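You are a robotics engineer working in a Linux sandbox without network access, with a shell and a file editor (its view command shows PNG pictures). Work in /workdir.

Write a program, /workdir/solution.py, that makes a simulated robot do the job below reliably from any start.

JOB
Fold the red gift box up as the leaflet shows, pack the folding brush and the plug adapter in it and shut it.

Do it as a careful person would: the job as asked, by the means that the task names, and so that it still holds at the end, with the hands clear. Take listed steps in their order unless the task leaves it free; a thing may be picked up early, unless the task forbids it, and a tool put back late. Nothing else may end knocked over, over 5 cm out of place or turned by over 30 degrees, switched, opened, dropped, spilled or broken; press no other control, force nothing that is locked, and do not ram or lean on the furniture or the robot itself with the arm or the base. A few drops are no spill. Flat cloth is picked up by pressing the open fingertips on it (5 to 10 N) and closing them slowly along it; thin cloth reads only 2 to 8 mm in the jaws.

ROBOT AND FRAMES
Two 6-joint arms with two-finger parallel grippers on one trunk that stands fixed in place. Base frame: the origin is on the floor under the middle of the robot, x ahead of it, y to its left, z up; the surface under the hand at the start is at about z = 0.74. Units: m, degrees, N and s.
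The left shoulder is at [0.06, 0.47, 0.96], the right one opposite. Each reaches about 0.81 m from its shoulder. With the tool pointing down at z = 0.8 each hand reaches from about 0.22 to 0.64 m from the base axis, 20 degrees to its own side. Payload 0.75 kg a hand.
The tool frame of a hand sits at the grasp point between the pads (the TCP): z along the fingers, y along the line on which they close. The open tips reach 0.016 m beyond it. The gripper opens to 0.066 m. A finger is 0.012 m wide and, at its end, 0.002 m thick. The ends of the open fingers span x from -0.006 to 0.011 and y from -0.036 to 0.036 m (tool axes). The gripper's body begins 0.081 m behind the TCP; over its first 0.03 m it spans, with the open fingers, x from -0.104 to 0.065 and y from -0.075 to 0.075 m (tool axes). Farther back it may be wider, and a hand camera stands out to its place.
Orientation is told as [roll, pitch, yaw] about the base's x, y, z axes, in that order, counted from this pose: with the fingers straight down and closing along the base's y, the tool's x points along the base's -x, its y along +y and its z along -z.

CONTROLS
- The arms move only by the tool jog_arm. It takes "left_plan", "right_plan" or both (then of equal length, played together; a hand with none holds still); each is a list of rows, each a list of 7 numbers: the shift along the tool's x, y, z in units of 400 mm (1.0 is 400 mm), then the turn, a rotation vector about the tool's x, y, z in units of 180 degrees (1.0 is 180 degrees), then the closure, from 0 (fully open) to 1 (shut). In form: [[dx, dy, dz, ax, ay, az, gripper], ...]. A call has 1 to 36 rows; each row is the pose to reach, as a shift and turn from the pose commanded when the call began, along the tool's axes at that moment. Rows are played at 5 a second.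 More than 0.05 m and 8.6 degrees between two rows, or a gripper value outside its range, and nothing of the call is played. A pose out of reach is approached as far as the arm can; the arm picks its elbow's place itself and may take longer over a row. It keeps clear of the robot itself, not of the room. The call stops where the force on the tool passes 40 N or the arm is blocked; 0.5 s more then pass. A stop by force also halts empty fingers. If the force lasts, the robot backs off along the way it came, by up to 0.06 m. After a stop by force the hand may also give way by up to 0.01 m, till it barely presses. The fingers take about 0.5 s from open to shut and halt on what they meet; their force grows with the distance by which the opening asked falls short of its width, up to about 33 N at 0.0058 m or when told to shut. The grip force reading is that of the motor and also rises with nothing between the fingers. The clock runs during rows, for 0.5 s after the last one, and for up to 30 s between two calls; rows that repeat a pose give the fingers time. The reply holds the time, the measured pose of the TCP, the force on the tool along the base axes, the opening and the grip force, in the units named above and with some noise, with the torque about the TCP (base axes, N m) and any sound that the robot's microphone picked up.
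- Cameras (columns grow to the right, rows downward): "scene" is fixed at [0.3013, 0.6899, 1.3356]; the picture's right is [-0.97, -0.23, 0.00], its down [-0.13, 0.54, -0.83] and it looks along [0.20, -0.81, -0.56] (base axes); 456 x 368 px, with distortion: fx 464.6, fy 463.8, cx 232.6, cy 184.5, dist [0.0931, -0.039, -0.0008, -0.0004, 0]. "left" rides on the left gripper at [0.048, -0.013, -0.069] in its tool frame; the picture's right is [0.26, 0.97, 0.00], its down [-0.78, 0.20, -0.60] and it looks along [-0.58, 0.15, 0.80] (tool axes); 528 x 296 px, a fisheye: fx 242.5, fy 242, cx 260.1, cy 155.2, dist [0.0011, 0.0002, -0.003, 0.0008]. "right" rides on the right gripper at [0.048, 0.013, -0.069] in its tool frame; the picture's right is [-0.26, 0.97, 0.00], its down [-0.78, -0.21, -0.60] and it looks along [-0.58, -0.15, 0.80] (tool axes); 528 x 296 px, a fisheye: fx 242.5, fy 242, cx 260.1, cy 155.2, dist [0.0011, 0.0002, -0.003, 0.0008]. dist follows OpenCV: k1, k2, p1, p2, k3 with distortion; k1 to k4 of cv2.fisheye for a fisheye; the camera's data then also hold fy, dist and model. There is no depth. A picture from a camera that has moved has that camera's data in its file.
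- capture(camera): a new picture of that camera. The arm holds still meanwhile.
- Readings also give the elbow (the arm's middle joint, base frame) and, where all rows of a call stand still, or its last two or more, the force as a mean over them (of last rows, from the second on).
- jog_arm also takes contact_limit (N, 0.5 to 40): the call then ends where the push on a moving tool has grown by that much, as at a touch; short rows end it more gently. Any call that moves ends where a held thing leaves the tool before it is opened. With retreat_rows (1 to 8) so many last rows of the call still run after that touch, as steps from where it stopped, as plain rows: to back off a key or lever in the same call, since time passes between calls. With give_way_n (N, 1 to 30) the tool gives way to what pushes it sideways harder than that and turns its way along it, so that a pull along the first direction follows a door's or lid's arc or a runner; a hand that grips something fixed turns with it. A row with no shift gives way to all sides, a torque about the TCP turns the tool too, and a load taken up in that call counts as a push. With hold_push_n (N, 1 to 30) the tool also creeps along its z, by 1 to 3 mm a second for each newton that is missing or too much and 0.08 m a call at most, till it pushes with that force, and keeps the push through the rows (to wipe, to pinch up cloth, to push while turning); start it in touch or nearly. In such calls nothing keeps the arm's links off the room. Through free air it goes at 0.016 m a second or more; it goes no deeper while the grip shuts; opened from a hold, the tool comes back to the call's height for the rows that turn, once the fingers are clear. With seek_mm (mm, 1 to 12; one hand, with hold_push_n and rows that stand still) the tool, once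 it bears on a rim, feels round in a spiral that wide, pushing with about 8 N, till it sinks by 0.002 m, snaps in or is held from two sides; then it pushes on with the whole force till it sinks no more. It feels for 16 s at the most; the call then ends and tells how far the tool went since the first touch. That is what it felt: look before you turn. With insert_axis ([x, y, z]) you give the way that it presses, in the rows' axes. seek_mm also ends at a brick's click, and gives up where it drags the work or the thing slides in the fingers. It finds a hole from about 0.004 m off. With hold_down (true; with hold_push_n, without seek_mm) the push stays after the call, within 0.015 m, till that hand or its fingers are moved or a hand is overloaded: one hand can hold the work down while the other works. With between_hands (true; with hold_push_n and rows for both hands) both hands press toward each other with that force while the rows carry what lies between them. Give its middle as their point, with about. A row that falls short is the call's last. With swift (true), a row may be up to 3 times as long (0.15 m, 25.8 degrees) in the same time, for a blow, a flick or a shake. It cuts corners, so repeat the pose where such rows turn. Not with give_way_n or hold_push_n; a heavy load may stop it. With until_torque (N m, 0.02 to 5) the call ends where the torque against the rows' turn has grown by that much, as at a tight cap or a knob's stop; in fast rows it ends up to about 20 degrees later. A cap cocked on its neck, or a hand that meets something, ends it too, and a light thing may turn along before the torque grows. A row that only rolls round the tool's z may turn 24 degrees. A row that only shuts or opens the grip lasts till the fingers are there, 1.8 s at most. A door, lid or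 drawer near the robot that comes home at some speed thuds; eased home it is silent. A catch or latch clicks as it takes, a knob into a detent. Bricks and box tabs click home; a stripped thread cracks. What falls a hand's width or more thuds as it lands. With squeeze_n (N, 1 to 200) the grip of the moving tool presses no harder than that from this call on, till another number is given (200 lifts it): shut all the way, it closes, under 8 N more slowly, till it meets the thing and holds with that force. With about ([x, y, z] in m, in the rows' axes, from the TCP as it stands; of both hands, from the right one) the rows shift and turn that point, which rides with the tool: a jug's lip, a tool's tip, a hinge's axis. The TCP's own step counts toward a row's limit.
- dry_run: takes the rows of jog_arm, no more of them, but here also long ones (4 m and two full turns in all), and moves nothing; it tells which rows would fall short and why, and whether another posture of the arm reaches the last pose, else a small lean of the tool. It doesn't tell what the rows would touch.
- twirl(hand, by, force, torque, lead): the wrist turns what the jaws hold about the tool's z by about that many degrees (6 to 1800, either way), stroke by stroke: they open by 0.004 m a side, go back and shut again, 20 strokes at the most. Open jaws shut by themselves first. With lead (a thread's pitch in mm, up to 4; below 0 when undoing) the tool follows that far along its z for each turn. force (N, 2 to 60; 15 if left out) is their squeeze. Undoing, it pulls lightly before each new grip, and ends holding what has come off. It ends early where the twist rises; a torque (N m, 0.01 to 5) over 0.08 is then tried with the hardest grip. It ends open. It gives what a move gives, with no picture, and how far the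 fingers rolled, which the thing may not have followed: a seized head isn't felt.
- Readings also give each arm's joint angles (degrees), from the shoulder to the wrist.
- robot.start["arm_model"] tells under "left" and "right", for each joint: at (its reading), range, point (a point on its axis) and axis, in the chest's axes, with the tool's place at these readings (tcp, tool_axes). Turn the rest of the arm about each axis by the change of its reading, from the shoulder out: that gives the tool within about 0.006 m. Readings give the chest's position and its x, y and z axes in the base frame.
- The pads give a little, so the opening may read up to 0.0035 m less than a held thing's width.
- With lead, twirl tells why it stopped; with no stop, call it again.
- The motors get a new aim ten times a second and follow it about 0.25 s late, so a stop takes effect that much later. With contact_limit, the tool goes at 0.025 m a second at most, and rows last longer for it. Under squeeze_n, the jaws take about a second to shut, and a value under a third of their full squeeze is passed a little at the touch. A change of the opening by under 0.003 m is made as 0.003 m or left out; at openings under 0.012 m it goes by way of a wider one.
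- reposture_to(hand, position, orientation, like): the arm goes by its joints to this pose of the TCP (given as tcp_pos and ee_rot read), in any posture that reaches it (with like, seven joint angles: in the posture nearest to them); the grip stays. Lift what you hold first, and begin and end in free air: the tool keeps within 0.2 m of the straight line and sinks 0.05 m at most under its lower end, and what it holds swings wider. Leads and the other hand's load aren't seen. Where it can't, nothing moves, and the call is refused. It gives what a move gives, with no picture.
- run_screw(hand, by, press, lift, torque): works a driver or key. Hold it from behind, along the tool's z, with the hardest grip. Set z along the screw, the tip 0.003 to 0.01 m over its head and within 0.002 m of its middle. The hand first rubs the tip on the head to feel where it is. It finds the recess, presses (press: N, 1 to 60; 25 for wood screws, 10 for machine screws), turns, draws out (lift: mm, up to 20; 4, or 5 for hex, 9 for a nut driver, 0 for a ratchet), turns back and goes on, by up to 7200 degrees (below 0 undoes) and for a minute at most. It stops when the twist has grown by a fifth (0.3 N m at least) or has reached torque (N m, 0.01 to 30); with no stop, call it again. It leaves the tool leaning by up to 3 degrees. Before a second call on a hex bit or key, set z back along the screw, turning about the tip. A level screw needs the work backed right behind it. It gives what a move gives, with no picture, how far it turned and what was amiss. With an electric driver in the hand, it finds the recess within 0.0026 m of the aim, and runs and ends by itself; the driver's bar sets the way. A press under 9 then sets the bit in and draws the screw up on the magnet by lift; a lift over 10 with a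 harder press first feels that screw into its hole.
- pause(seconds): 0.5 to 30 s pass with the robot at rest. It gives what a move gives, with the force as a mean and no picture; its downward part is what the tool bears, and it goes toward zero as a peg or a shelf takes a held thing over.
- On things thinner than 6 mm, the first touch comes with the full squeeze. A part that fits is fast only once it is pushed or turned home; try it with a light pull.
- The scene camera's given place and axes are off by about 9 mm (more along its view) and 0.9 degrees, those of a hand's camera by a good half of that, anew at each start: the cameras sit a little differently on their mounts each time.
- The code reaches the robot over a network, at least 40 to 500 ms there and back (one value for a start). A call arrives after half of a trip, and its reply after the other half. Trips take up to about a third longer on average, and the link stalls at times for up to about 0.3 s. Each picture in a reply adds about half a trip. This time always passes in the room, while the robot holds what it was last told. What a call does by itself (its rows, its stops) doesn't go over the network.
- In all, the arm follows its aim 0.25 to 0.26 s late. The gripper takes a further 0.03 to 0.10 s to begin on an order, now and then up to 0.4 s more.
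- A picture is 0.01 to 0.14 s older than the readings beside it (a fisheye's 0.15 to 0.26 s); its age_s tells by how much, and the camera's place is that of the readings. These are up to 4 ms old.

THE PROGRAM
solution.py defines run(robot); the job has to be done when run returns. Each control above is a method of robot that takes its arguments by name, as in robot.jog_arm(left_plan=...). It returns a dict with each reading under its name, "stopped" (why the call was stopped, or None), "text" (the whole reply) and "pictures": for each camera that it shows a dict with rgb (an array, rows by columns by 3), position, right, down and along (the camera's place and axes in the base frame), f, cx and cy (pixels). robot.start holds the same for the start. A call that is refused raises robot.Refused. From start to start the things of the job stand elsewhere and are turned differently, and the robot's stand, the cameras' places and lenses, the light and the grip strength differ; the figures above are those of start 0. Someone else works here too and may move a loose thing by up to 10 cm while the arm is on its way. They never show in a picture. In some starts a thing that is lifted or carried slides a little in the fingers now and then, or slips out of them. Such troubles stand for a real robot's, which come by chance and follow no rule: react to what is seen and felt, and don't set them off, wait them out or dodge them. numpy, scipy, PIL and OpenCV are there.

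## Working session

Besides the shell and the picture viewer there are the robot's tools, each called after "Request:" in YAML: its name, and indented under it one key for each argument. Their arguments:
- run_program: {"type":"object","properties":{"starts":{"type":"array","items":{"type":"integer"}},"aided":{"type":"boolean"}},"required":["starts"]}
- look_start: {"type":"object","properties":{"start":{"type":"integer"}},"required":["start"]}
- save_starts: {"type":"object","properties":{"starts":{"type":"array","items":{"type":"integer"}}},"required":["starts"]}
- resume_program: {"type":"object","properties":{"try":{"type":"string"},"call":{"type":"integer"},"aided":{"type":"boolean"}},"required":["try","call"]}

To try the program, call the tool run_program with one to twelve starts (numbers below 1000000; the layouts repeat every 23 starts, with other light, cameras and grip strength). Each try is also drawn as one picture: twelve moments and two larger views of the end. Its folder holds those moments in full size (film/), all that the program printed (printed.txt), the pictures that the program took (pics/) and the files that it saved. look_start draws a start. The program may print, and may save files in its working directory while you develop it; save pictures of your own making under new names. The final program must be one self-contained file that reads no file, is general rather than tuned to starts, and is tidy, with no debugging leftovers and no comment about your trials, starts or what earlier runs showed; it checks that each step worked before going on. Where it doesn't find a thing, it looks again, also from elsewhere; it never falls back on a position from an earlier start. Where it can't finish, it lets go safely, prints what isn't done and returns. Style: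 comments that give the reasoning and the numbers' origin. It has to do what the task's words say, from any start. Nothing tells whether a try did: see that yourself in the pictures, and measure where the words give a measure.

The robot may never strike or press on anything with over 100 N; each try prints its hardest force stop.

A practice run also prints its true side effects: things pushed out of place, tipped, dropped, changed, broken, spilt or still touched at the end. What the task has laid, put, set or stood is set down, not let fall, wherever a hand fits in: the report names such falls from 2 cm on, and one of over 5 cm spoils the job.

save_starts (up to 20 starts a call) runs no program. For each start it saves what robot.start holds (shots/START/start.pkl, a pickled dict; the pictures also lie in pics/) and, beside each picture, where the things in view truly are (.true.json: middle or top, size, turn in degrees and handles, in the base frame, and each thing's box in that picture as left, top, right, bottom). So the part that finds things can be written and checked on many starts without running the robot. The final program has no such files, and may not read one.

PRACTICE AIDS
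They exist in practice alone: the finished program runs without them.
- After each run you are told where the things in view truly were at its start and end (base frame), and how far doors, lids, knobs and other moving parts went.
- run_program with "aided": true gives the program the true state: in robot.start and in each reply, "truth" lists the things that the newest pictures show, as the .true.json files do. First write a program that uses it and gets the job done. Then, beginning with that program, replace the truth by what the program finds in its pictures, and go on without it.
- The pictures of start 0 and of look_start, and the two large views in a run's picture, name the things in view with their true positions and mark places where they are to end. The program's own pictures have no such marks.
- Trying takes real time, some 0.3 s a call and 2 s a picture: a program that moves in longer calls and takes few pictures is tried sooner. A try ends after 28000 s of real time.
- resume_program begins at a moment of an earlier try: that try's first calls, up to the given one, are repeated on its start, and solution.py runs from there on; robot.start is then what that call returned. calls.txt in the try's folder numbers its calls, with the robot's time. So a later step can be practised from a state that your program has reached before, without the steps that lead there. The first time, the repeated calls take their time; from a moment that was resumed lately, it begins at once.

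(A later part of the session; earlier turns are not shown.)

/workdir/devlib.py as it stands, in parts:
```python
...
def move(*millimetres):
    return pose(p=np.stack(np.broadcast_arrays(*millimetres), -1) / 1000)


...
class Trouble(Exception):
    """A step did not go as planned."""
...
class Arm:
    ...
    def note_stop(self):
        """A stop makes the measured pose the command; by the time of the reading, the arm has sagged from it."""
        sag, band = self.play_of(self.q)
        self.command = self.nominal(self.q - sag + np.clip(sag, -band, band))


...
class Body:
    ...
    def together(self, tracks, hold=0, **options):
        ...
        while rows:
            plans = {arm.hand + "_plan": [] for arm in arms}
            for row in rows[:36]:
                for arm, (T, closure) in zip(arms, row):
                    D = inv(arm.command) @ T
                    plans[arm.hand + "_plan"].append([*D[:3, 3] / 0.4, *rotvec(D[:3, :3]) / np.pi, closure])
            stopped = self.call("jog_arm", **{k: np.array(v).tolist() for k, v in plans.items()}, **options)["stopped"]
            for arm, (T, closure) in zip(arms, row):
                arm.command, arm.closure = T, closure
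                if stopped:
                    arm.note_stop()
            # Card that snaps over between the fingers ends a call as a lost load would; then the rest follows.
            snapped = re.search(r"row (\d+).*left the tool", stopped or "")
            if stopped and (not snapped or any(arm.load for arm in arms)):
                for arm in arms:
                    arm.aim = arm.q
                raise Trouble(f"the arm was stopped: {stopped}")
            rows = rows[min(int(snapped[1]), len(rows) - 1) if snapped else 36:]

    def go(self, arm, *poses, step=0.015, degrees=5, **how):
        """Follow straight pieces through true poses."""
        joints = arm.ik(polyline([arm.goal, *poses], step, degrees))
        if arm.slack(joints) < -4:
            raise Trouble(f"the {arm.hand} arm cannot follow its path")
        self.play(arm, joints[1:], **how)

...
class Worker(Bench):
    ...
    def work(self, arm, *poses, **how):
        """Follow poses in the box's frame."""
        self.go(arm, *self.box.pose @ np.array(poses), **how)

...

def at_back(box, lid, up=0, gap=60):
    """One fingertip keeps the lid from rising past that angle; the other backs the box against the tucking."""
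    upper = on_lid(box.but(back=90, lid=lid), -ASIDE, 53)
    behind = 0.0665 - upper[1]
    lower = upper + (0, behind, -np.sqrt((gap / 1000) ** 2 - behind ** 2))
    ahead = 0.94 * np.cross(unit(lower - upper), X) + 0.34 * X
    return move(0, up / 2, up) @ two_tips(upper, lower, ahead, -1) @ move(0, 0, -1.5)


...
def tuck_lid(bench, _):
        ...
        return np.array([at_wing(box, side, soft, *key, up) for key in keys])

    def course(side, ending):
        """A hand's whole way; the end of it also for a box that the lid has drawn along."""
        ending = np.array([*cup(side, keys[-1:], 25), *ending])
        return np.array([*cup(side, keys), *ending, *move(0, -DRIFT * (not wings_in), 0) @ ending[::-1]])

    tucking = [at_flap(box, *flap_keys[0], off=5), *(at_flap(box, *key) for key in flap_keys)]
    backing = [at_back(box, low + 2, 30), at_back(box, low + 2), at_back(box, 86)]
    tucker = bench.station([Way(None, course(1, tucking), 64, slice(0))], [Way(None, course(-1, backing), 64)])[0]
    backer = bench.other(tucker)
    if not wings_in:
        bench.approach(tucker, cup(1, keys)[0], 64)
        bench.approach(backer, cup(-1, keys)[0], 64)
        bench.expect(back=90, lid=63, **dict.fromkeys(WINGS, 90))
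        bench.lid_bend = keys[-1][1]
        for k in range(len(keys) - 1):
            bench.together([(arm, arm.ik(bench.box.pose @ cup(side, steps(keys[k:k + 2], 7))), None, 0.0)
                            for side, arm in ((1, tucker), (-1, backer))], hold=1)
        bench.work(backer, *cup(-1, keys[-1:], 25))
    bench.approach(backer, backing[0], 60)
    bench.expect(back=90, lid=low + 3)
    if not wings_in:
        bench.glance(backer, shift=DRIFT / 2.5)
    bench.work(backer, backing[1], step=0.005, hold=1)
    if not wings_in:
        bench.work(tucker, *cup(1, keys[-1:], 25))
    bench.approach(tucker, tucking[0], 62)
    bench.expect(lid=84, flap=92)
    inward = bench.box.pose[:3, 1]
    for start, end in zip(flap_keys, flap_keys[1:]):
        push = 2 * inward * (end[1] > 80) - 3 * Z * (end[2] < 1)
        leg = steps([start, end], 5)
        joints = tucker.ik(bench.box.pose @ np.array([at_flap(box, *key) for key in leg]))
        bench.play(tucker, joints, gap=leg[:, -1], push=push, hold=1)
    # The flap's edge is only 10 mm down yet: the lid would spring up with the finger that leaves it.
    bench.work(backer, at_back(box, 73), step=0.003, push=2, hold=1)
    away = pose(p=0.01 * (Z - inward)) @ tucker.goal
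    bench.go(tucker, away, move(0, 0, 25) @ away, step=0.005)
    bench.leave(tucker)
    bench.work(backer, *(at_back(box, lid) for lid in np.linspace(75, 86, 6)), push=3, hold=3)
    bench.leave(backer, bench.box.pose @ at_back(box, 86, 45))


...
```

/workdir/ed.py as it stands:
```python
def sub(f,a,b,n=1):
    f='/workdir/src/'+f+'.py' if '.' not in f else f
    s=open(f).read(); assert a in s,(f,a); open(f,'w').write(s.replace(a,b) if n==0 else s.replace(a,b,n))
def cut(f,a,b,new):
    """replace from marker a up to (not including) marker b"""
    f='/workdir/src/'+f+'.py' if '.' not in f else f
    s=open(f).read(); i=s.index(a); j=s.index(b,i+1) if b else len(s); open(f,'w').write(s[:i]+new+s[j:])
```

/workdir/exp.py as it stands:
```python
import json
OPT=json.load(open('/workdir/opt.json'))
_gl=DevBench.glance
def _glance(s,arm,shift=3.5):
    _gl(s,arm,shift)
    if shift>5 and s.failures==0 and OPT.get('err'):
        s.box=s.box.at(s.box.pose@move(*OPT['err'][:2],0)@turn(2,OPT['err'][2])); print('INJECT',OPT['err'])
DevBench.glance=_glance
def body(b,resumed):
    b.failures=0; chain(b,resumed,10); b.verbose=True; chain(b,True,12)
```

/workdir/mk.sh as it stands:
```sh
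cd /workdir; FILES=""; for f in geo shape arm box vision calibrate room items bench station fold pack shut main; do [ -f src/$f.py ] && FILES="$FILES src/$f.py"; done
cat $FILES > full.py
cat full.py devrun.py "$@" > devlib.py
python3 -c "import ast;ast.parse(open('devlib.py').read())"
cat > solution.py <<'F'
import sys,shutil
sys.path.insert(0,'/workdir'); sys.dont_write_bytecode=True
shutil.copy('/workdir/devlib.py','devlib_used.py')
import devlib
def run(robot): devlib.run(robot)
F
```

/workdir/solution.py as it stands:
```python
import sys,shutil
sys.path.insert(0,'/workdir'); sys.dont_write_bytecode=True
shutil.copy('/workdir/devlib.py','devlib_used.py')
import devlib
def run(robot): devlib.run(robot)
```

```bash
cd /workdir && cat > sh.sh <<'E'
d=$(ls -dt runs/*_start* | head -1); echo $d; awk '/glance r.*err/{f=1} f' $d/dev.txt | sed 's/ RW[=~][0-9]* LW[=~][0-9]*//; s/  */ /g' | cut -c1-170 | head -${1:-40}
E
sh sh.sh
```

```text
runs/126_start253012
835 glance r 0.032 -2.0 1.2 -0.4 err -7 2 0.0 flap-4
INJECT [0, -4, 0]
836 r off 2,6,2 tips -6.6,76.2,49.4 -6.2,30.3,87.7 F -8,4,4 gap 59.8 (390 68 79.7) back=90 lid=59 flap=55
837 l off 1,-0,2 tips 108.2,-47.4,118.6 48.6,-55.8,137.1 F 3,10,0 gap 63.0 (393 68 80.1) back=90 lid=59 flap=55
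838 l off 1,-1,0 tips 108.8,-48.3,167.5 49.0,-56.6,185.8 F 0,-0,-3 gap 63.0 (393 68 80.0) back=90 lid=59 flap=55
839 l off 0,-0,-1 tips 9.3,-8.4,188.1 8.5,-67.6,166.5 F -5,-11,0 gap 63.0 (394 68 80.1) back=90 lid=59 flap=55
841 l off -0,0,0 tips 8.5,-7.5,139.4 8.2,-66.6,117.7 F -1,-1,2 gap 63.0 (394 68 80.0) back=90 lid=59 flap=55
842 l off 0,-1,2 tips 9.1,-0.9,125.3 8.4,-60.5,104.9 F -4,-11,-0 gap 63.0 (394 68 80.1) back=90 lid=59 flap=64
843 l off -1,-0,2 tips 8.8,13.2,106.6 7.6,-49.2,95.8 F -3,-10,-0 gap 63.4 (394 68 80.2) back=90 lid=59 flap=89
844 l off -0,-1,2 tips 8.6,17.9,98.7 7.9,-37.9,92.1 F -3,-11,-2 gap 56.2 (394 68 80.3) back=90 lid=59 flap=110
845 l off 0,-0,1 tips 8.6,11.2,101.1 7.7,-30.2,91.6 F 3,4,2 gap 42.5 (394 69 80.7) back=90 lid=60 flap=123
846 l off 0,3,-1 tips 8.6,10.7,95.7 7.4,-29.7,83.7 F 4,5,4 gap 42.1 (394 69 80.7) back=89 lid=63 flap=125
847 l off 0,4,-2 tips 8.5,7.1,91.9 7.2,-31.9,76.2 F 4,6,2 gap 42.1 (394 69 80.7) back=90 lid=66 flap=125
848 l off -1,6,-3 tips 8.3,3.8,86.7 7.1,-35.4,70.4 F 3,8,4 gap 42.5 (394 68 80.6) back=90 lid=69 flap=123
849 r off 1,3,2 tips -7.2,77.7,45.8 -8.0,27.5,78.3 F -3,2,-1 gap 59.8 (394 68 80.5) back=90 lid=70 flap=123
 850 NOTE stopped in row 3 (left hand): the held thing left the tool; the commanded pose is now the measured one
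851 l off -0,-3,6 tips 6.5,-15.1,129.7 5.7,-54.0,114.7 F 0,0,-4 gap 41.8 (395 69 81.0) back=90 lid=69 flap=101
852 l off -0,-2,6 tips 25.1,-27.2,162.7 24.2,-66.1,147.6 F -1,-1,-3 gap 41.8 (395 69 81.0) back=90 lid=69 flap=101
853 r off 1,6,-4 tips -8.1,80.4,32.2 -8.6,27.7,61.1 F -5,1,5 gap 60.1 (395 69 81.0) back=88 lid=93 flap=87
854 r off 0,8,-7 tips -7.7,104.7,74.9 -7.9,51.9,103.1 F 1,-1,-2 gap 59.8 (394 68 81.0) back=88 lid=93 flap=86
860 look 0.008 0.008 0.008 (388 69 81.0) back=88 lid=86 flap=93 | err -6 1 -0.0 lid-7 flap+7
MARK s11 860 pics 157 wall 854 cpu 6 sim 1774
== 11 press the lid flush
860 station L 150
864 glance l 0.001 -0.0 0.0 -0.2 
866 l off 2,1,-3 tips 1.4,-31.5,58.3 1.4,-31.5,58.3 F -1,-0,2 gap 0.0 (394 68 81.0) back=88 lid=93 flap=86
867 l off -0,-1,-0 tips 11.3,-40.2,98.8 11.3,-40.2,98.8 F -1,1,-3 gap 0.0 (394 68 81.0) back=88 lid=93 flap=86
871 look 0.002 0.002 0.002 (388 69 81.0) back=88 lid=93 flap=90 | err -7 1 0.0 
MARK s12 871 pics 160 wall 864 cpu 6 sim 1799
```

```bash
cd /workdir && python - <<'E'
from ed import *
sub('arm','''                arm.command, arm.closure = T, closure
                if stopped:
                    arm.note_stop()
''','''                arm.command, arm.closure = T, closure
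            for arm in self.arms * bool(stopped):
                arm.note_stop()
''')
sub('arm','"""A stop makes the measured pose the command; by the time of the reading, the arm has sagged from it."""','"""Any stop makes the measured pose the command; by the time of the reading, the arm has sagged from it."""')
E
echo '{"err":[0,-9,0]}' > opt.json; sh mk.sh exp.py
```

```text
(no output)
```

Request:
resume_program:
  try: "124_start253012"
  call: 786
  aided: true

```text
start 253012: the program ran to its end; ended at 2012 s after 194 calls; force stops 0; side effects: none; picture: runs/127_start253012/film.png
truly, at the start (base frame, m): red gift box middle [0.303, -0.046, 0.741], turned 10.0 degrees; folding brush middle [0.555, 0.018, 0.75], turned -65.0 degrees; red gift box inside top [0.303, -0.045, 0.743], turned 10.0 degrees; plug adapter middle [0.511, -0.109, 0.751], turned 166.0 degrees; red gift box right lid wing middle [0.377, 0.158, 0.741], turned to 0.0 degrees (shut 90.0, open 0.0); red gift box lid middle [0.271, 0.136, 0.741], turned to -0.0 degrees (shut 90.0, open 0.0); red gift box back wall middle [0.287, 0.048, 0.741], turned to -0.0 degrees (shut 90.0, open 0.0); red gift box lid flap middle [0.257, 0.22, 0.741], turned to -0.0 degrees (shut 90.0, open 0.0); red gift box right back ear middle [0.406, 0.065, 0.741], turned to 0.0 degrees (shut 90.0, open 0.0); short finger middle [0.465, 0.245, 0.76], turned -90.0 degrees; red gift box front wall middle [0.319, -0.14, 0.741], turned to -0.0 degrees (shut 90.0, open 0.0); red gift box wall top middle [0.325, -0.172, 0.741], turned to -0.0 degrees (shut 90.0, open 0.0); red gift box inner wall middle [0.33, -0.203, 0.741], turned to -0.0 degrees (shut 90.0, open 0.0); red gift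 box left lid wing middle [0.164, 0.121, 0.741], turned to 0.0 degrees (shut 90.0, open 0.0); long finger middle [0.465, 0.295, 0.766], turned -90.0 degrees; long finger middle [0.515, 0.245, 0.766], turned -90.0 degrees
truly, at the end (base frame, m): red gift box middle [0.44, 0.083, 0.741], turned 87.0 degrees; red gift box left lid wing middle [0.429, -0.005, 0.814], turned to 87.9 degrees (shut 90.0, open 0.0); red gift box right lid wing middle [0.438, 0.171, 0.814], turned to 87.6 degrees (shut 90.0, open 0.0); red gift box lid flap middle [0.495, 0.08, 0.871], turned to 8.8 degrees (shut 90.0, open 0.0); red gift box lid middle [0.42, 0.084, 0.83], turned to 64.5 degrees (shut 90.0, open 0.0); red gift box left back ear middle [0.373, 0.024, 0.77], turned to 89.2 degrees (shut 90.0, open 0.0); red gift box right back ear middle [0.379, 0.148, 0.77], turned to 89.2 degrees (shut 90.0, open 0.0); red gift box left side middle [0.435, -0.009, 0.77], turned to 89.6 degrees (shut 90.0, open 0.0); red gift box right side middle [0.445, 0.174, 0.77], turned to 89.3 degrees (shut 90.0, open 0.0); red gift box back wall middle [0.37, 0.086, 0.77], turned to 84.2 degrees (shut 90.0, open 0.0); red gift box wall top middle [0.503, 0.079, 0.799], turned to 82.1 degrees (shut 90.0, open 0.0); short finger middle [0.465, 0.245, 0.76], turned -90.0 degrees; long finger middle [0.465, 0.295, 0.766], turned -90.0 degrees; red gift box inner wall middle [0.499, 0.079, 0.771], turned to 97.2 degrees (shut 90.0, open 0.0); red gift box front wall middle [0.506, 0.079, 0.77], turned to 89.6 degrees (shut 90.0, open 0.0); long finger middle [0.515, 0.245, 0.766], turned -90.0 degrees
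truly, parts that move: red gift box right lid wing turns from 90 (shut) to 0 (open) degrees: 0 at the start, 0 to 94.4 on the way, 87.6 at the end; red gift box lid turns from 90 (shut) to 0 (open) degrees: -0 at the start, -0 to 86.6 on the way, 64.5 at the end; red gift box back wall turns from 90 (shut) to 0 (open) degrees: -0 at the start, -0 to 90.4 on the way, 84.2 at the end; red gift box lid flap turns from 90 (shut) to 0 (open) degrees: -0 at the start, -19.5 to 54.9 on the way, 8.8 at the end; red gift box right back ear turns from 90 (shut) to 0 (open) degrees: 0 at the start, 0 to 90 on the way, 89.2 at the end; red gift box front wall turns from 90 (shut) to 0 (open) degrees: -0 at the start, -0 to 90.2 on the way, 89.6 at the end; red gift box wall top turns from 90 (shut) to 0 (open) degrees: -0 at the start, -0 to 82.1 on the way, 82.1 at the end; red gift box inner wall turns from 90 (shut) to 0 (open) degrees: -0 at the start, -0 to 98.5 on the way, 97.2 at the end
```

```bash
cd /workdir && sh sh.sh 26
```

```text
runs/127_start253012
835 glance r 0.028 -1.2 0.3 -0.1 err -7 1 -0.3 flap-4
INJECT [0, -9, 0]
836 r off 7,8,13 tips -5.6,74.7,61.0 -5.3,29.8,99.3 F -11,4,11 gap 59.0 (393 70 79.6) back=90 lid=60 flap=55
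837 l off 1,-0,0 tips 105.6,-50.6,117.2 46.1,-59.8,135.7 F 4,9,0 gap 63.0 (394 70 79.4) back=90 lid=50 flap=55
838 l off 1,-2,1 tips 105.3,-52.0,167.9 45.8,-61.3,186.5 F -0,-1,-3 gap 63.0 (394 71 79.3) back=90 lid=50 flap=55
839 l off -0,-0,-0 tips 4.2,-13.3,189.1 4.6,-72.5,167.7 F -5,-13,0 gap 63.0 (395 71 79.3) back=90 lid=50 flap=55
841 l off -1,-0,1 tips 3.8,-12.9,139.9 4.0,-72.1,118.4 F -0,-1,2 gap 63.0 (395 71 79.4) back=90 lid=50 flap=55
842 l off 0,0,1 tips 4.8,-5.3,124.9 5.3,-64.8,104.1 F -4,-10,0 gap 63.0 (395 71 79.3) back=90 lid=51 flap=55
843 l off -2,-5,17 tips 1.2,4.6,120.7 1.8,-60.2,111.1 F -2,-11,8 gap 65.5 (396 72 79.8) back=88 lid=53 flap=43
844 l off -1,-16,28 tips -0.1,-1.3,124.3 1.3,-59.2,119.9 F -3,-15,12 gap 58.0 (395 73 79.9) back=83 lid=60 flap=25
 845 NOTE stopped in row 6 (left hand): the held thing left the tool; the commanded pose is now the measured one
846 l off 4,-4,4 tips 2.6,-13.3,103.7 3.2,-52.5,94.6 F 4,3,0 gap 40.3 (381 79 79.2) back=87 lid=83 flap=-14 UP19,17
847 l off 1,-3,6 tips 1.8,-14.4,101.4 2.6,-53.2,90.5 F 5,5,3 gap 40.3 (382 77 78.6) back=87 lid=84 flap=-13 UP17,15
848 l off -1,2,3 tips 1.8,-17.9,96.6 2.3,-55.5,82.0 F 4,6,2 gap 40.3 (378 76 78.7) back=88 lid=82 flap=-11 UP12,11
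849 l off -3,4,3 tips 1.8,-21.5,91.6 1.6,-58.9,76.6 F 5,10,2 gap 40.3 (378 74 79.2) back=86 lid=76 flap=-14
850 r off 7,12,7 tips -3.2,78.4,51.0 -5.8,27.8,83.4 F -2,3,-2 gap 60.1 (392 72 83.2) back=87 lid=73 flap=-20
851 l off -1,-2,4 tips 2.6,-10.1,128.1 -0.3,-50.3,112.4 F -1,-0,-3 gap 43.2 (405 70 84.1) back=85 lid=68 flap=-15
852 l off -1,-2,6 tips 18.9,-22.7,162.8 15.4,-62.8,147.1 F -0,-1,-3 gap 43.2 (407 71 85.1) back=85 lid=66 flap=-13
853 r off 4,0,8 tips -3.8,81.2,45.0 -8.9,29.0,73.8 F -6,1,4 gap 59.8 (407 70 85.2) back=87 lid=79 flap=-2
854 r off 3,1,9 tips -2.5,104.3,90.3 -7.6,52.0,118.8 F 4,-1,-3 gap 59.8 (407 70 85.1) back=84 lid=65
860 look 0.005 0.005 0.005 (400 72 85.2) back=85 lid=64 | err -7 1 -0.0 RW+4
860 station L None
864 glance r 0.026 -0.5 -0.3 -0.1 
865 r off 2,2,3 tips -9.4,81.5,50.8 -9.6,35.8,89.3 F -6,2,4 gap 59.8 (411 72 85.4) back=84 lid=64
869 l off 1,-2,1 tips 7.1,3.3,124.2 6.3,-55.3,104.3 F 5,8,0 gap 61.9 (413 73 85.6) back=86 lid=75 flap=12
870 l off -4,5,2 tips 2.5,23.7,106.3 0.9,-37.2,95.7 F -4,-8,-0 gap 61.9 (412 73 85.7) back=86 lid=78 flap=9
```

```bash
cd /workdir && sh sh.sh 200 | sed -n '22,66p'
```

```text
860 look 0.005 0.005 0.005 (400 72 85.2) back=85 lid=64 | err -7 1 -0.0 RW+4
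860 station L None
864 glance r 0.026 -0.5 -0.3 -0.1 
865 r off 2,2,3 tips -9.4,81.5,50.8 -9.6,35.8,89.3 F -6,2,4 gap 59.8 (411 72 85.4) back=84 lid=64
869 l off 1,-2,1 tips 7.1,3.3,124.2 6.3,-55.3,104.3 F 5,8,0 gap 61.9 (413 73 85.6) back=86 lid=75 flap=12
870 l off -4,5,2 tips 2.5,23.7,106.3 0.9,-37.2,95.7 F -4,-8,-0 gap 61.9 (412 73 85.7) back=86 lid=78 flap=9
871 l off -5,6,-0 tips 1.6,31.1,97.0 0.3,-24.6,89.8 F -4,-7,-1 gap 56.2 (412 73 85.6) back=87 lid=78 flap=9
872 l off -5,8,-1 tips 1.9,25.6,99.4 0.8,-15.0,89.5 F 4,5,0 gap 41.8 (412 73 85.6) back=86 lid=78 flap=9
873 l off -4,8,-3 tips 3.1,22.7,93.0 1.9,-17.3,81.0 F 3,6,1 gap 41.8 (412 73 85.7) back=88 lid=80 flap=9
874 l off -4,8,-4 tips 3.1,18.0,90.1 2.0,-20.7,74.2 F 5,8,2 gap 41.8 (412 73 85.7) back=90 lid=82 flap=9
875 l off -5,10,-3 tips 2.4,14.3,86.3 1.2,-24.2,70.0 F 3,7,2 gap 41.8 (413 73 85.6) back=90 lid=85 flap=9
876 r off -1,1,-3 tips -12.8,81.8,40.9 -13.2,31.5,73.2 F -8,3,2 gap 59.8 (413 73 85.6) back=90 lid=85 flap=9
877 l off -0,-0,-2 tips 5.7,-4.6,122.1 5.2,-43.4,106.6 F -1,-0,-4 gap 41.8 (414 73 85.8) back=87 lid=80 flap=8
878 l off 1,-0,-1 tips 25.5,-18.5,156.3 25.0,-57.3,140.8 F -1,1,-2 gap 41.8 (414 73 85.8) back=87 lid=80 flap=8
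879 r off -1,-1,-1 tips -12.1,80.6,35.7 -12.8,28.0,64.0 F -7,3,5 gap 59.8 (414 73 85.8) back=90 lid=86 flap=8
880 r off 0,-0,1 tips -10.9,104.4,82.5 -11.7,51.9,111.1 F 8,-2,-2 gap 59.8 (414 73 85.9) back=84 lid=64 flap=8
886 look 0.004 0.004 0.004 (408 74 85.9) back=86 lid=64 flap=9 | err -7 1 -0.1 RW+4
886 station L None
890 glance r 0.027 -0.9 -0.2 0.0 
891 r off 2,2,2 tips -9.4,80.9,49.5 -9.0,35.1,88.0 F -7,2,2 gap 59.8 (419 75 85.8) back=84 lid=65 flap=9
895 l off 0,-2,2 tips 6.8,2.4,124.6 6.7,-56.2,104.6 F 3,5,1 gap 61.9 (419 76 86.0) back=86 lid=75 flap=12
896 l off -5,5,2 tips 2.4,23.4,105.7 1.4,-37.6,94.7 F -5,-7,-1 gap 61.9 (419 76 85.9) back=86 lid=78 flap=9
897 l off -4,7,-0 tips 3.2,31.5,96.9 2.0,-24.2,89.3 F -4,-8,-2 gap 56.2 (419 76 85.9) back=87 lid=79 flap=9
898 l off -4,7,-1 tips 2.9,25.0,99.1 1.9,-15.6,89.2 F 4,6,2 gap 41.8 (419 76 85.9) back=86 lid=78 flap=9
899 l off -4,9,-3 tips 3.4,23.4,93.4 2.5,-16.5,81.2 F 4,7,2 gap 41.8 (419 76 85.9) back=87 lid=82 flap=9
900 l off -4,8,-3 tips 3.4,17.8,91.6 2.8,-20.9,75.8 F 2,5,2 gap 41.8 (419 76 86.0) back=89 lid=82 flap=9
901 l off -4,9,-4 tips 2.8,12.8,85.8 1.8,-25.7,69.6 F 4,9,2 gap 41.8 (420 76 86.1) back=90 lid=85 flap=9
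902 r off -1,1,-4 tips -13.2,81.1,40.1 -13.4,30.8,72.6 F -8,3,2 gap 59.8 (420 76 86.1) back=90 lid=85 flap=9
903 l off 0,0,-1 tips 6.5,-5.2,123.3 6.3,-44.0,107.8 F -0,0,-3 gap 41.8 (421 76 86.2) back=87 lid=81 flap=8
904 l off 1,0,-1 tips 26.2,-18.5,156.3 26.1,-57.2,140.7 F 0,0,-3 gap 41.8 (421 76 86.2) back=87 lid=81 flap=8
905 r off -0,-1,-0 tips -12.4,80.6,36.5 -12.8,28.0,65.0 F -6,3,4 gap 59.8 (421 76 86.4) back=90 lid=86 flap=8
906 r off 1,1,0 tips -11.3,105.1,81.8 -11.8,52.5,110.1 F 8,-3,-3 gap 59.8 (422 76 86.3) back=84 lid=64 flap=8
912 look 0.005 0.005 0.005 (416 78 86.0) back=86 lid=64 flap=10 | err -6 1 -0.3 RW+4
912 station L None
916 glance r 0.032 -0.7 -0.5 0.0 
917 r off 3,2,2 tips -6.9,80.7,49.2 -7.4,34.9,87.6 F -8,2,3 gap 59.8 (426 78 86.8) back=85 lid=65 flap=9
922 l off 0,-2,1 tips 7.7,1.8,124.2 7.0,-56.5,103.6 F 2,3,2 gap 61.9 (427 78 86.7) back=86 lid=75 flap=13
923 l off -5,5,2 tips 3.0,23.1,105.6 1.1,-37.8,94.5 F -5,-7,0 gap 61.9 (427 78 86.8) back=86 lid=78 flap=9
924 l off -4,5,-1 tips 4.3,30.2,96.2 2.5,-25.5,88.6 F -4,-7,-2 gap 56.2 (427 78 86.8) back=87 lid=79 flap=9
925 l off -5,8,-0 tips 3.4,25.0,99.5 1.9,-15.5,89.2 F 4,6,1 gap 41.8 (427 78 86.8) back=86 lid=78 flap=9
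926 l off -5,8,-3 tips 3.8,22.5,93.5 2.3,-17.5,81.3 F 3,6,2 gap 41.8 (427 78 86.8) back=87 lid=81 flap=9
927 l off -5,8,-4 tips 3.7,17.1,90.7 2.2,-21.7,75.1 F 3,8,2 gap 41.8 (427 78 86.8) back=90 lid=82 flap=9
928 l off -5,10,-3 tips 3.4,13.4,86.0 2.1,-25.2,69.9 F 4,9,2 gap 41.8 (428 78 86.8) back=90 lid=85 flap=9
929 r off -1,0,-4 tips -10.9,80.3,40.2 -11.6,30.2,72.8 F -8,2,1 gap 59.8 (428 78 86.8) back=90 lid=85 flap=9
930 l off 1,-0,-1 tips 7.6,-5.1,123.0 6.9,-43.8,107.4 F -0,-0,-2 gap 41.8 (430 78 87.1) back=87 lid=81 flap=8
```

```bash
cd /workdir && python - <<'E'
from ed import *
sub('shut','def at_back(box, lid, up=0, gap=60):','def at_back(box, lid, up=0, out=0, gap=60):')
sub('shut','return move(0, up / 2, up) @ two_tips','return move(0, out, up) @ two_tips')
sub('shut','backing = [at_back(box, low + 2, 30), at_back(box, low + 2), at_back(box, 86)]','backing = [at_back(box, low + 2, 30, 15), at_back(box, low + 2, 5, 12), at_back(box, low + 2), at_back(box, 86)]')
sub('shut','''    bench.work(backer, backing[1], step=0.005, hold=1)
''','''    bench.work(backer, *backing[1:3], step=0.005, hold=1)
    if (backer.now - backer.goal)[2, 3] > 0.008:
        raise Trouble("the finger did not get behind the box")
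''')
sub('shut','''    bench.go(tucker, away, move(0, 0, 25) @ away, step=0.005)
''','''    bench.go(tucker, away, move(0, 0, 25) @ away, step=0.005, gap=62)
''')
sub('shut','at_back(box, 86, 45))','at_back(box, 86, 45, 22))')
E
echo '{"err":[0,-9,0]}' > opt.json; sh mk.sh exp.py
```

```text
(no output)
```

Request:
resume_program:
  try: "124_start253012"
  call: 786
  aided: true

```text
start 253012: the program ran to its end; ended at 1801 s after 84 calls; force stops 0; side effects: none; picture: runs/128_start253012/film.png
truly, at the start (base frame, m): red gift box middle [0.303, -0.046, 0.741], turned 10.0 degrees; folding brush middle [0.555, 0.018, 0.75], turned -65.0 degrees; red gift box inside top [0.303, -0.045, 0.743], turned 10.0 degrees; plug adapter middle [0.511, -0.109, 0.751], turned 166.0 degrees; red gift box right lid wing middle [0.377, 0.158, 0.741], turned to 0.0 degrees (shut 90.0, open 0.0); red gift box lid middle [0.271, 0.136, 0.741], turned to -0.0 degrees (shut 90.0, open 0.0); red gift box back wall middle [0.287, 0.048, 0.741], turned to -0.0 degrees (shut 90.0, open 0.0); red gift box lid flap middle [0.257, 0.22, 0.741], turned to -0.0 degrees (shut 90.0, open 0.0); red gift box right back ear middle [0.406, 0.065, 0.741], turned to 0.0 degrees (shut 90.0, open 0.0); short finger middle [0.465, 0.245, 0.76], turned -90.0 degrees; red gift box front wall middle [0.319, -0.14, 0.741], turned to -0.0 degrees (shut 90.0, open 0.0); red gift box wall top middle [0.325, -0.172, 0.741], turned to -0.0 degrees (shut 90.0, open 0.0); red gift box inner wall middle [0.33, -0.203, 0.741], turned to -0.0 degrees (shut 90.0, open 0.0); red gift box left lid wing middle [0.164, 0.121, 0.741], turned to 0.0 degrees (shut 90.0, open 0.0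); long finger middle [0.465, 0.295, 0.766], turned -90.0 degrees; long finger middle [0.515, 0.245, 0.766], turned -90.0 degrees
truly, at the end (base frame, m): red gift box right back ear middle [0.356, 0.128, 0.77], turned to 89.5 degrees (shut 90.0, open 0.0); red gift box left lid wing middle [0.398, -0.028, 0.777], turned to 88.2 degrees (shut 90.0, open 0.0); red gift box left back ear middle [0.342, 0.004, 0.77], turned to 89.5 degrees (shut 90.0, open 0.0); red gift box right lid wing middle [0.418, 0.147, 0.777], turned to 88.2 degrees (shut 90.0, open 0.0); red gift box left side middle [0.402, -0.032, 0.77], turned to 89.9 degrees (shut 90.0, open 0.0); red gift box lid middle [0.405, 0.06, 0.798], turned to 92.5 degrees (shut 90.0, open 0.0); red gift box right side middle [0.422, 0.15, 0.77], turned to 89.6 degrees (shut 90.0, open 0.0); red gift box back wall middle [0.345, 0.067, 0.77], turned to 87.8 degrees (shut 90.0, open 0.0); red gift box wall top middle [0.475, 0.052, 0.799], turned to 81.9 degrees (shut 90.0, open 0.0); short finger middle [0.465, 0.245, 0.76], turned -90.0 degrees; red gift box lid flap middle [0.467, 0.053, 0.774], turned to 87.3 degrees (shut 90.0, open 0.0); red gift box inner wall middle [0.471, 0.052, 0.771], turned to 97.3 degrees (shut 90.0, open 0.0); red gift box front wall middle [0.478, 0.051, 0.77], turned to 89.6 degrees (shut 90.0, open 0.0); long finger middle [0.465, 0.295, 0.766], turned -90.0 degrees; long finger middle [0.515, 0.245, 0.766], turned -90.0 degrees; short finger middle [0.515, 0.295, 0.76], turned -90.0 degrees
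truly, parts that move: red gift box right lid wing turns from 90 (shut) to 0 (open) degrees: 0 at the start, 0 to 96.6 on the way, 88.2 at the end; red gift box lid turns from 90 (shut) to 0 (open) degrees: -0 at the start, -0 to 92.5 on the way, 92.5 at the end; red gift box back wall turns from 90 (shut) to 0 (open) degrees: -0 at the start, -0 to 90.4 on the way, 87.8 at the end; red gift box lid flap turns from 90 (shut) to 0 (open) degrees: -0 at the start, -0 to 129.9 on the way, 87.3 at the end; red gift box right back ear turns from 90 (shut) to 0 (open) degrees: 0 at the start, 0 to 90 on the way, 89.5 at the end; red gift box front wall turns from 90 (shut) to 0 (open) degrees: -0 at the start, -0 to 89.7 on the way, 89.6 at the end; red gift box wall top turns from 90 (shut) to 0 (open) degrees: -0 at the start, -0 to 81.9 on the way, 81.9 at the end; red gift box inner wall turns from 90 (shut) to 0 (open) degrees: -0 at the start, -0 to 98.5 on the way, 97.3 at the end
```

```bash
cd /workdir && sh sh.sh 24
```

```text
runs/128_start253012
835 glance r 0.029 6.4 -1.5 3.5 err -7 1 -0.8 flap-4
INJECT [0, -9, 0]
836 r off 4,10,1 tips -4.6,75.8,48.5 -4.6,29.7,86.7 F -9,4,3 gap 59.8 (403 61 81.8) back=90 lid=61 flap=55
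837 l off 2,-0,-0 tips 109.8,-48.9,116.9 50.1,-55.8,135.6 F 5,11,0 gap 63.0 (411 58 82.9) back=90 lid=60 flap=55
838 l off 2,-2,-1 tips 109.7,-50.0,165.9 50.0,-57.0,184.6 F -0,-1,-3 gap 63.0 (411 58 82.9) back=90 lid=60 flap=55
839 l off -0,0,-1 tips 10.3,-7.1,188.5 8.4,-66.1,166.7 F -2,-4,-1 gap 63.0 (412 58 82.8) back=90 lid=60 flap=55
841 l off -2,0,1 tips 8.7,-6.8,140.0 6.7,-65.9,118.3 F -1,-1,2 gap 63.0 (412 58 82.9) back=90 lid=60 flap=55
842 l off -0,-1,2 tips 10.4,-0.5,125.5 8.2,-60.0,104.8 F -5,-11,-1 gap 63.0 (412 58 82.9) back=90 lid=60 flap=63
843 l off -0,-0,3 tips 10.5,13.8,107.0 8.3,-48.7,96.4 F -4,-11,-1 gap 63.4 (412 59 82.9) back=90 lid=60 flap=88
844 l off 1,-2,2 tips 10.7,17.8,99.1 8.2,-39.0,92.5 F -4,-11,-0 gap 57.2 (412 60 83.4) back=89 lid=61 flap=106
845 l off 1,-1,1 tips 10.7,10.5,101.3 8.5,-31.1,91.7 F 4,5,2 gap 42.8 (411 60 83.7) back=88 lid=62 flap=120
846 l off 1,3,-2 tips 10.1,10.4,94.3 8.2,-28.5,82.5 F 4,5,3 gap 40.7 (411 60 83.6) back=90 lid=62 flap=130
847 l off -0,5,-3 tips 9.5,7.7,91.0 7.6,-29.6,75.9 F 4,5,2 gap 40.3 (411 60 83.6) back=90 lid=65 flap=129
848 l off -2,8,-3 tips 9.6,5.5,85.9 7.6,-32.1,70.3 F 4,10,4 gap 40.7 (412 58 83.2) back=90 lid=69 flap=128
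849 r off 2,3,1 tips -3.2,78.3,45.4 -5.2,28.3,78.1 F -2,1,-2 gap 59.8 (412 58 83.2) back=90 lid=70 flap=128
850 l off 2,-1,-1 tips 11.5,-4.4,127.2 9.2,-61.4,104.1 F -1,0,-2 gap 61.6 (412 59 83.5) back=90 lid=70 flap=100
851 l off 1,-1,0 tips 28.8,-17.2,160.7 26.6,-74.4,137.9 F 3,7,-1 gap 61.6 (412 59 83.4) back=90 lid=70 flap=100
852 r off 2,2,1 tips -3.0,76.7,37.4 -5.0,24.3,66.1 F -5,2,5 gap 59.8 (412 59 83.4) back=90 lid=85 flap=94
853 r off 1,0,1 tips -2.6,97.2,82.6 -4.9,44.5,110.9 F 9,-1,-3 gap 59.8 (412 59 83.5) back=89 lid=87 flap=92
859 look 0.003 0.003 0.003 (406 60 83.3) back=93 lid=84 flap=92 | err -6 1 -0.1 back+4
MARK s11 859 pics 157 wall 824 cpu 6 sim 1775
== 11 press the lid flush
859 station L 150
863 glance l 0.002 0.7 -0.1 -0.1 
```

```bash
cd /workdir && echo '{"err":[5,7,-3]}' > opt.json
```

```text
(no output)
```

Request:
resume_program:
  try: "124_start253012"
  call: 786
  aided: true

```text
start 253012: the program ran to its end; ended at 1801 s after 84 calls; force stops 0; side effects: none; picture: runs/129_start253012/film.png
truly, at the start (base frame, m): red gift box middle [0.303, -0.046, 0.741], turned 10.0 degrees; folding brush middle [0.555, 0.018, 0.75], turned -65.0 degrees; red gift box inside top [0.303, -0.045, 0.743], turned 10.0 degrees; plug adapter middle [0.511, -0.109, 0.751], turned 166.0 degrees; red gift box right lid wing middle [0.377, 0.158, 0.741], turned to 0.0 degrees (shut 90.0, open 0.0); red gift box lid middle [0.271, 0.136, 0.741], turned to -0.0 degrees (shut 90.0, open 0.0); red gift box back wall middle [0.287, 0.048, 0.741], turned to -0.0 degrees (shut 90.0, open 0.0); red gift box lid flap middle [0.257, 0.22, 0.741], turned to -0.0 degrees (shut 90.0, open 0.0); red gift box right back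 ear middle [0.406, 0.065, 0.741], turned to 0.0 degrees (shut 90.0, open 0.0); short finger middle [0.465, 0.245, 0.76], turned -90.0 degrees; red gift box front wall middle [0.319, -0.14, 0.741], turned to -0.0 degrees (shut 90.0, open 0.0); red gift box wall top middle [0.325, -0.172, 0.741], turned to -0.0 degrees (shut 90.0, open 0.0); red gift box inner wall middle [0.33, -0.203, 0.741], turned to -0.0 degrees (shut 90.0, open 0.0); red gift box left lid wing middle [0.164, 0.121, 0.741], turned to 0.0 degrees (shut 90.0, open 0.0); long finger middle [0.465, 0.295, 0.766], turned -90.0 degrees; long finger middle [0.515, 0.245, 0.766], turned -90.0 degrees
truly, at the end (base frame, m): red gift box left lid wing middle [0.385, -0.021, 0.777], turned to 88.2 degrees (shut 90.0, open 0.0); red gift box right lid wing middle [0.406, 0.153, 0.777], turned to 88.2 degrees (shut 90.0, open 0.0); red gift box left side middle [0.387, -0.025, 0.77], turned to 89.9 degrees (shut 90.0, open 0.0); red gift box lid middle [0.393, 0.067, 0.798], turned to 90.4 degrees (shut 90.0, open 0.0); red gift box right side middle [0.408, 0.157, 0.77], turned to 89.6 degrees (shut 90.0, open 0.0); red gift box back wall middle [0.331, 0.074, 0.77], turned to 89.8 degrees (shut 90.0, open 0.0); red gift box wall top middle [0.461, 0.059, 0.799], turned to 81.7 degrees (shut 90.0, open 0.0); short finger middle [0.465, 0.245, 0.76], turned -90.0 degrees; red gift box lid flap middle [0.454, 0.06, 0.774], turned to 89.8 degrees (shut 90.0, open 0.0); red gift box inner wall middle [0.457, 0.059, 0.771], turned to 97.5 degrees (shut 90.0, open 0.0); red gift box front wall middle [0.464, 0.058, 0.77], turned to 89.6 degrees (shut 90.0, open 0.0); long finger middle [0.465, 0.295, 0.766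], turned -90.0 degrees; long finger middle [0.515, 0.245, 0.766], turned -90.0 degrees; short finger middle [0.515, 0.295, 0.76], turned -90.0 degrees; long finger middle [0.565, 0.245, 0.766], turned -90.0 degrees; short finger middle [0.565, 0.295, 0.76], turned -90.0 degrees
truly, parts that move: red gift box right lid wing turns from 90 (shut) to 0 (open) degrees: 0 at the start, 0 to 94.6 on the way, 88.2 at the end; red gift box lid turns from 90 (shut) to 0 (open) degrees: -0 at the start, -0 to 90.4 on the way, 90.4 at the end; red gift box back wall turns from 90 (shut) to 0 (open) degrees: -0 at the start, -0 to 90.4 on the way, 89.8 at the end; red gift box lid flap turns from 90 (shut) to 0 (open) degrees: -0 at the start, -0 to 131.2 on the way, 89.8 at the end; red gift box right back ear turns from 90 (shut) to 0 (open) degrees: 0 at the start, 0 to 90 on the way, 89.6 at the end; red gift box front wall turns from 90 (shut) to 0 (open) degrees: -0 at the start, -0 to 89.7 on the way, 89.6 at the end; red gift box wall top turns from 90 (shut) to 0 (open) degrees: -0 at the start, -0 to 81.7 on the way, 81.7 at the end; red gift box inner wall turns from 90 (shut) to 0 (open) degrees: -0 at the start, -0 to 98.7 on the way, 97.5 at the end
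```

```bash
cd /workdir && sh sh.sh 22
```

```text
runs/129_start253012
835 glance r 0.029 8.8 -1.9 2.6 err -7 2 -0.2 flap-4
INJECT [5, 7, -3]
836 r off 0,1,1 tips 0.4,82.1,48.9 -2.3,36.1,87.4 F -8,1,2 gap 60.1 (401 65 82.3) back=90 lid=62 flap=54
837 l off 2,-1,1 tips 111.5,-44.7,118.0 51.6,-50.4,136.5 F 3,10,-1 gap 63.0 (401 65 82.3) back=90 lid=57 flap=54
838 l off 2,-2,1 tips 111.9,-45.9,167.7 51.9,-51.3,186.2 F 1,-0,-4 gap 63.0 (401 65 82.4) back=90 lid=57 flap=54
839 l off 0,-0,0 tips 14.1,-1.4,189.3 10.5,-60.4,167.7 F -3,-8,-0 gap 63.0 (401 65 82.4) back=90 lid=57 flap=54
841 l off -0,-0,0 tips 13.3,-1.1,139.4 10.1,-60.1,117.6 F -0,-2,2 gap 63.0 (401 65 82.3) back=90 lid=57 flap=54
842 l off 0,-1,3 tips 13.7,4.7,126.1 10.1,-54.8,105.8 F -4,-11,0 gap 63.0 (401 65 82.5) back=89 lid=59 flap=71
843 l off -0,-1,3 tips 14.4,18.5,107.2 10.1,-43.9,96.5 F -3,-10,-1 gap 63.4 (400 66 82.8) back=88 lid=60 flap=94
844 l off 0,-2,2 tips 14.4,21.8,98.8 10.3,-33.8,91.8 F -3,-10,-1 gap 56.2 (399 67 83.4) back=86 lid=63 flap=109
845 l off 0,1,1 tips 13.7,16.3,101.1 10.5,-24.9,91.6 F 3,5,1 gap 42.5 (398 67 83.5) back=86 lid=63 flap=125
846 l off -0,4,-2 tips 13.6,15.4,94.6 10.3,-23.3,82.7 F 4,7,2 gap 40.7 (398 67 83.5) back=86 lid=65 flap=131
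847 l off -0,5,-2 tips 13.3,10.7,91.7 10.2,-26.6,76.7 F 4,8,3 gap 40.3 (398 67 83.5) back=88 lid=67 flap=130
848 l off -1,6,-3 tips 13.1,6.2,86.7 10.1,-31.2,70.9 F 3,8,4 gap 40.7 (398 66 83.2) back=90 lid=68 flap=129
849 r off 0,3,1 tips 0.8,81.8,44.7 -2.5,31.5,77.5 F -2,1,-1 gap 60.1 (398 66 83.2) back=90 lid=69 flap=129
850 l off 1,-2,1 tips 13.9,-2.1,128.6 10.0,-59.2,105.8 F -2,-2,-2 gap 61.6 (398 66 83.3) back=90 lid=69 flap=101
851 l off 1,-1,1 tips 31.4,-16.0,162.0 27.5,-73.0,139.1 F 2,1,-4 gap 61.6 (398 66 83.3) back=90 lid=69 flap=100
852 r off 2,1,1 tips 2.2,79.5,37.1 -2.0,26.5,65.9 F -6,1,5 gap 60.5 (398 67 83.3) back=90 lid=85 flap=95
853 r off 2,-0,2 tips 3.7,100.2,83.4 -0.0,47.4,111.9 F 1,-1,-3 gap 60.1 (398 66 83.3) back=90 lid=85 flap=95
859 look 0.003 0.003 0.003 (391 68 83.4) back=91 lid=85 flap=93 RS=93 | err -6 2 0.1 
MARK s11 859 pics 157 wall 855 cpu 6 sim 1774
== 11 press the lid flush
```

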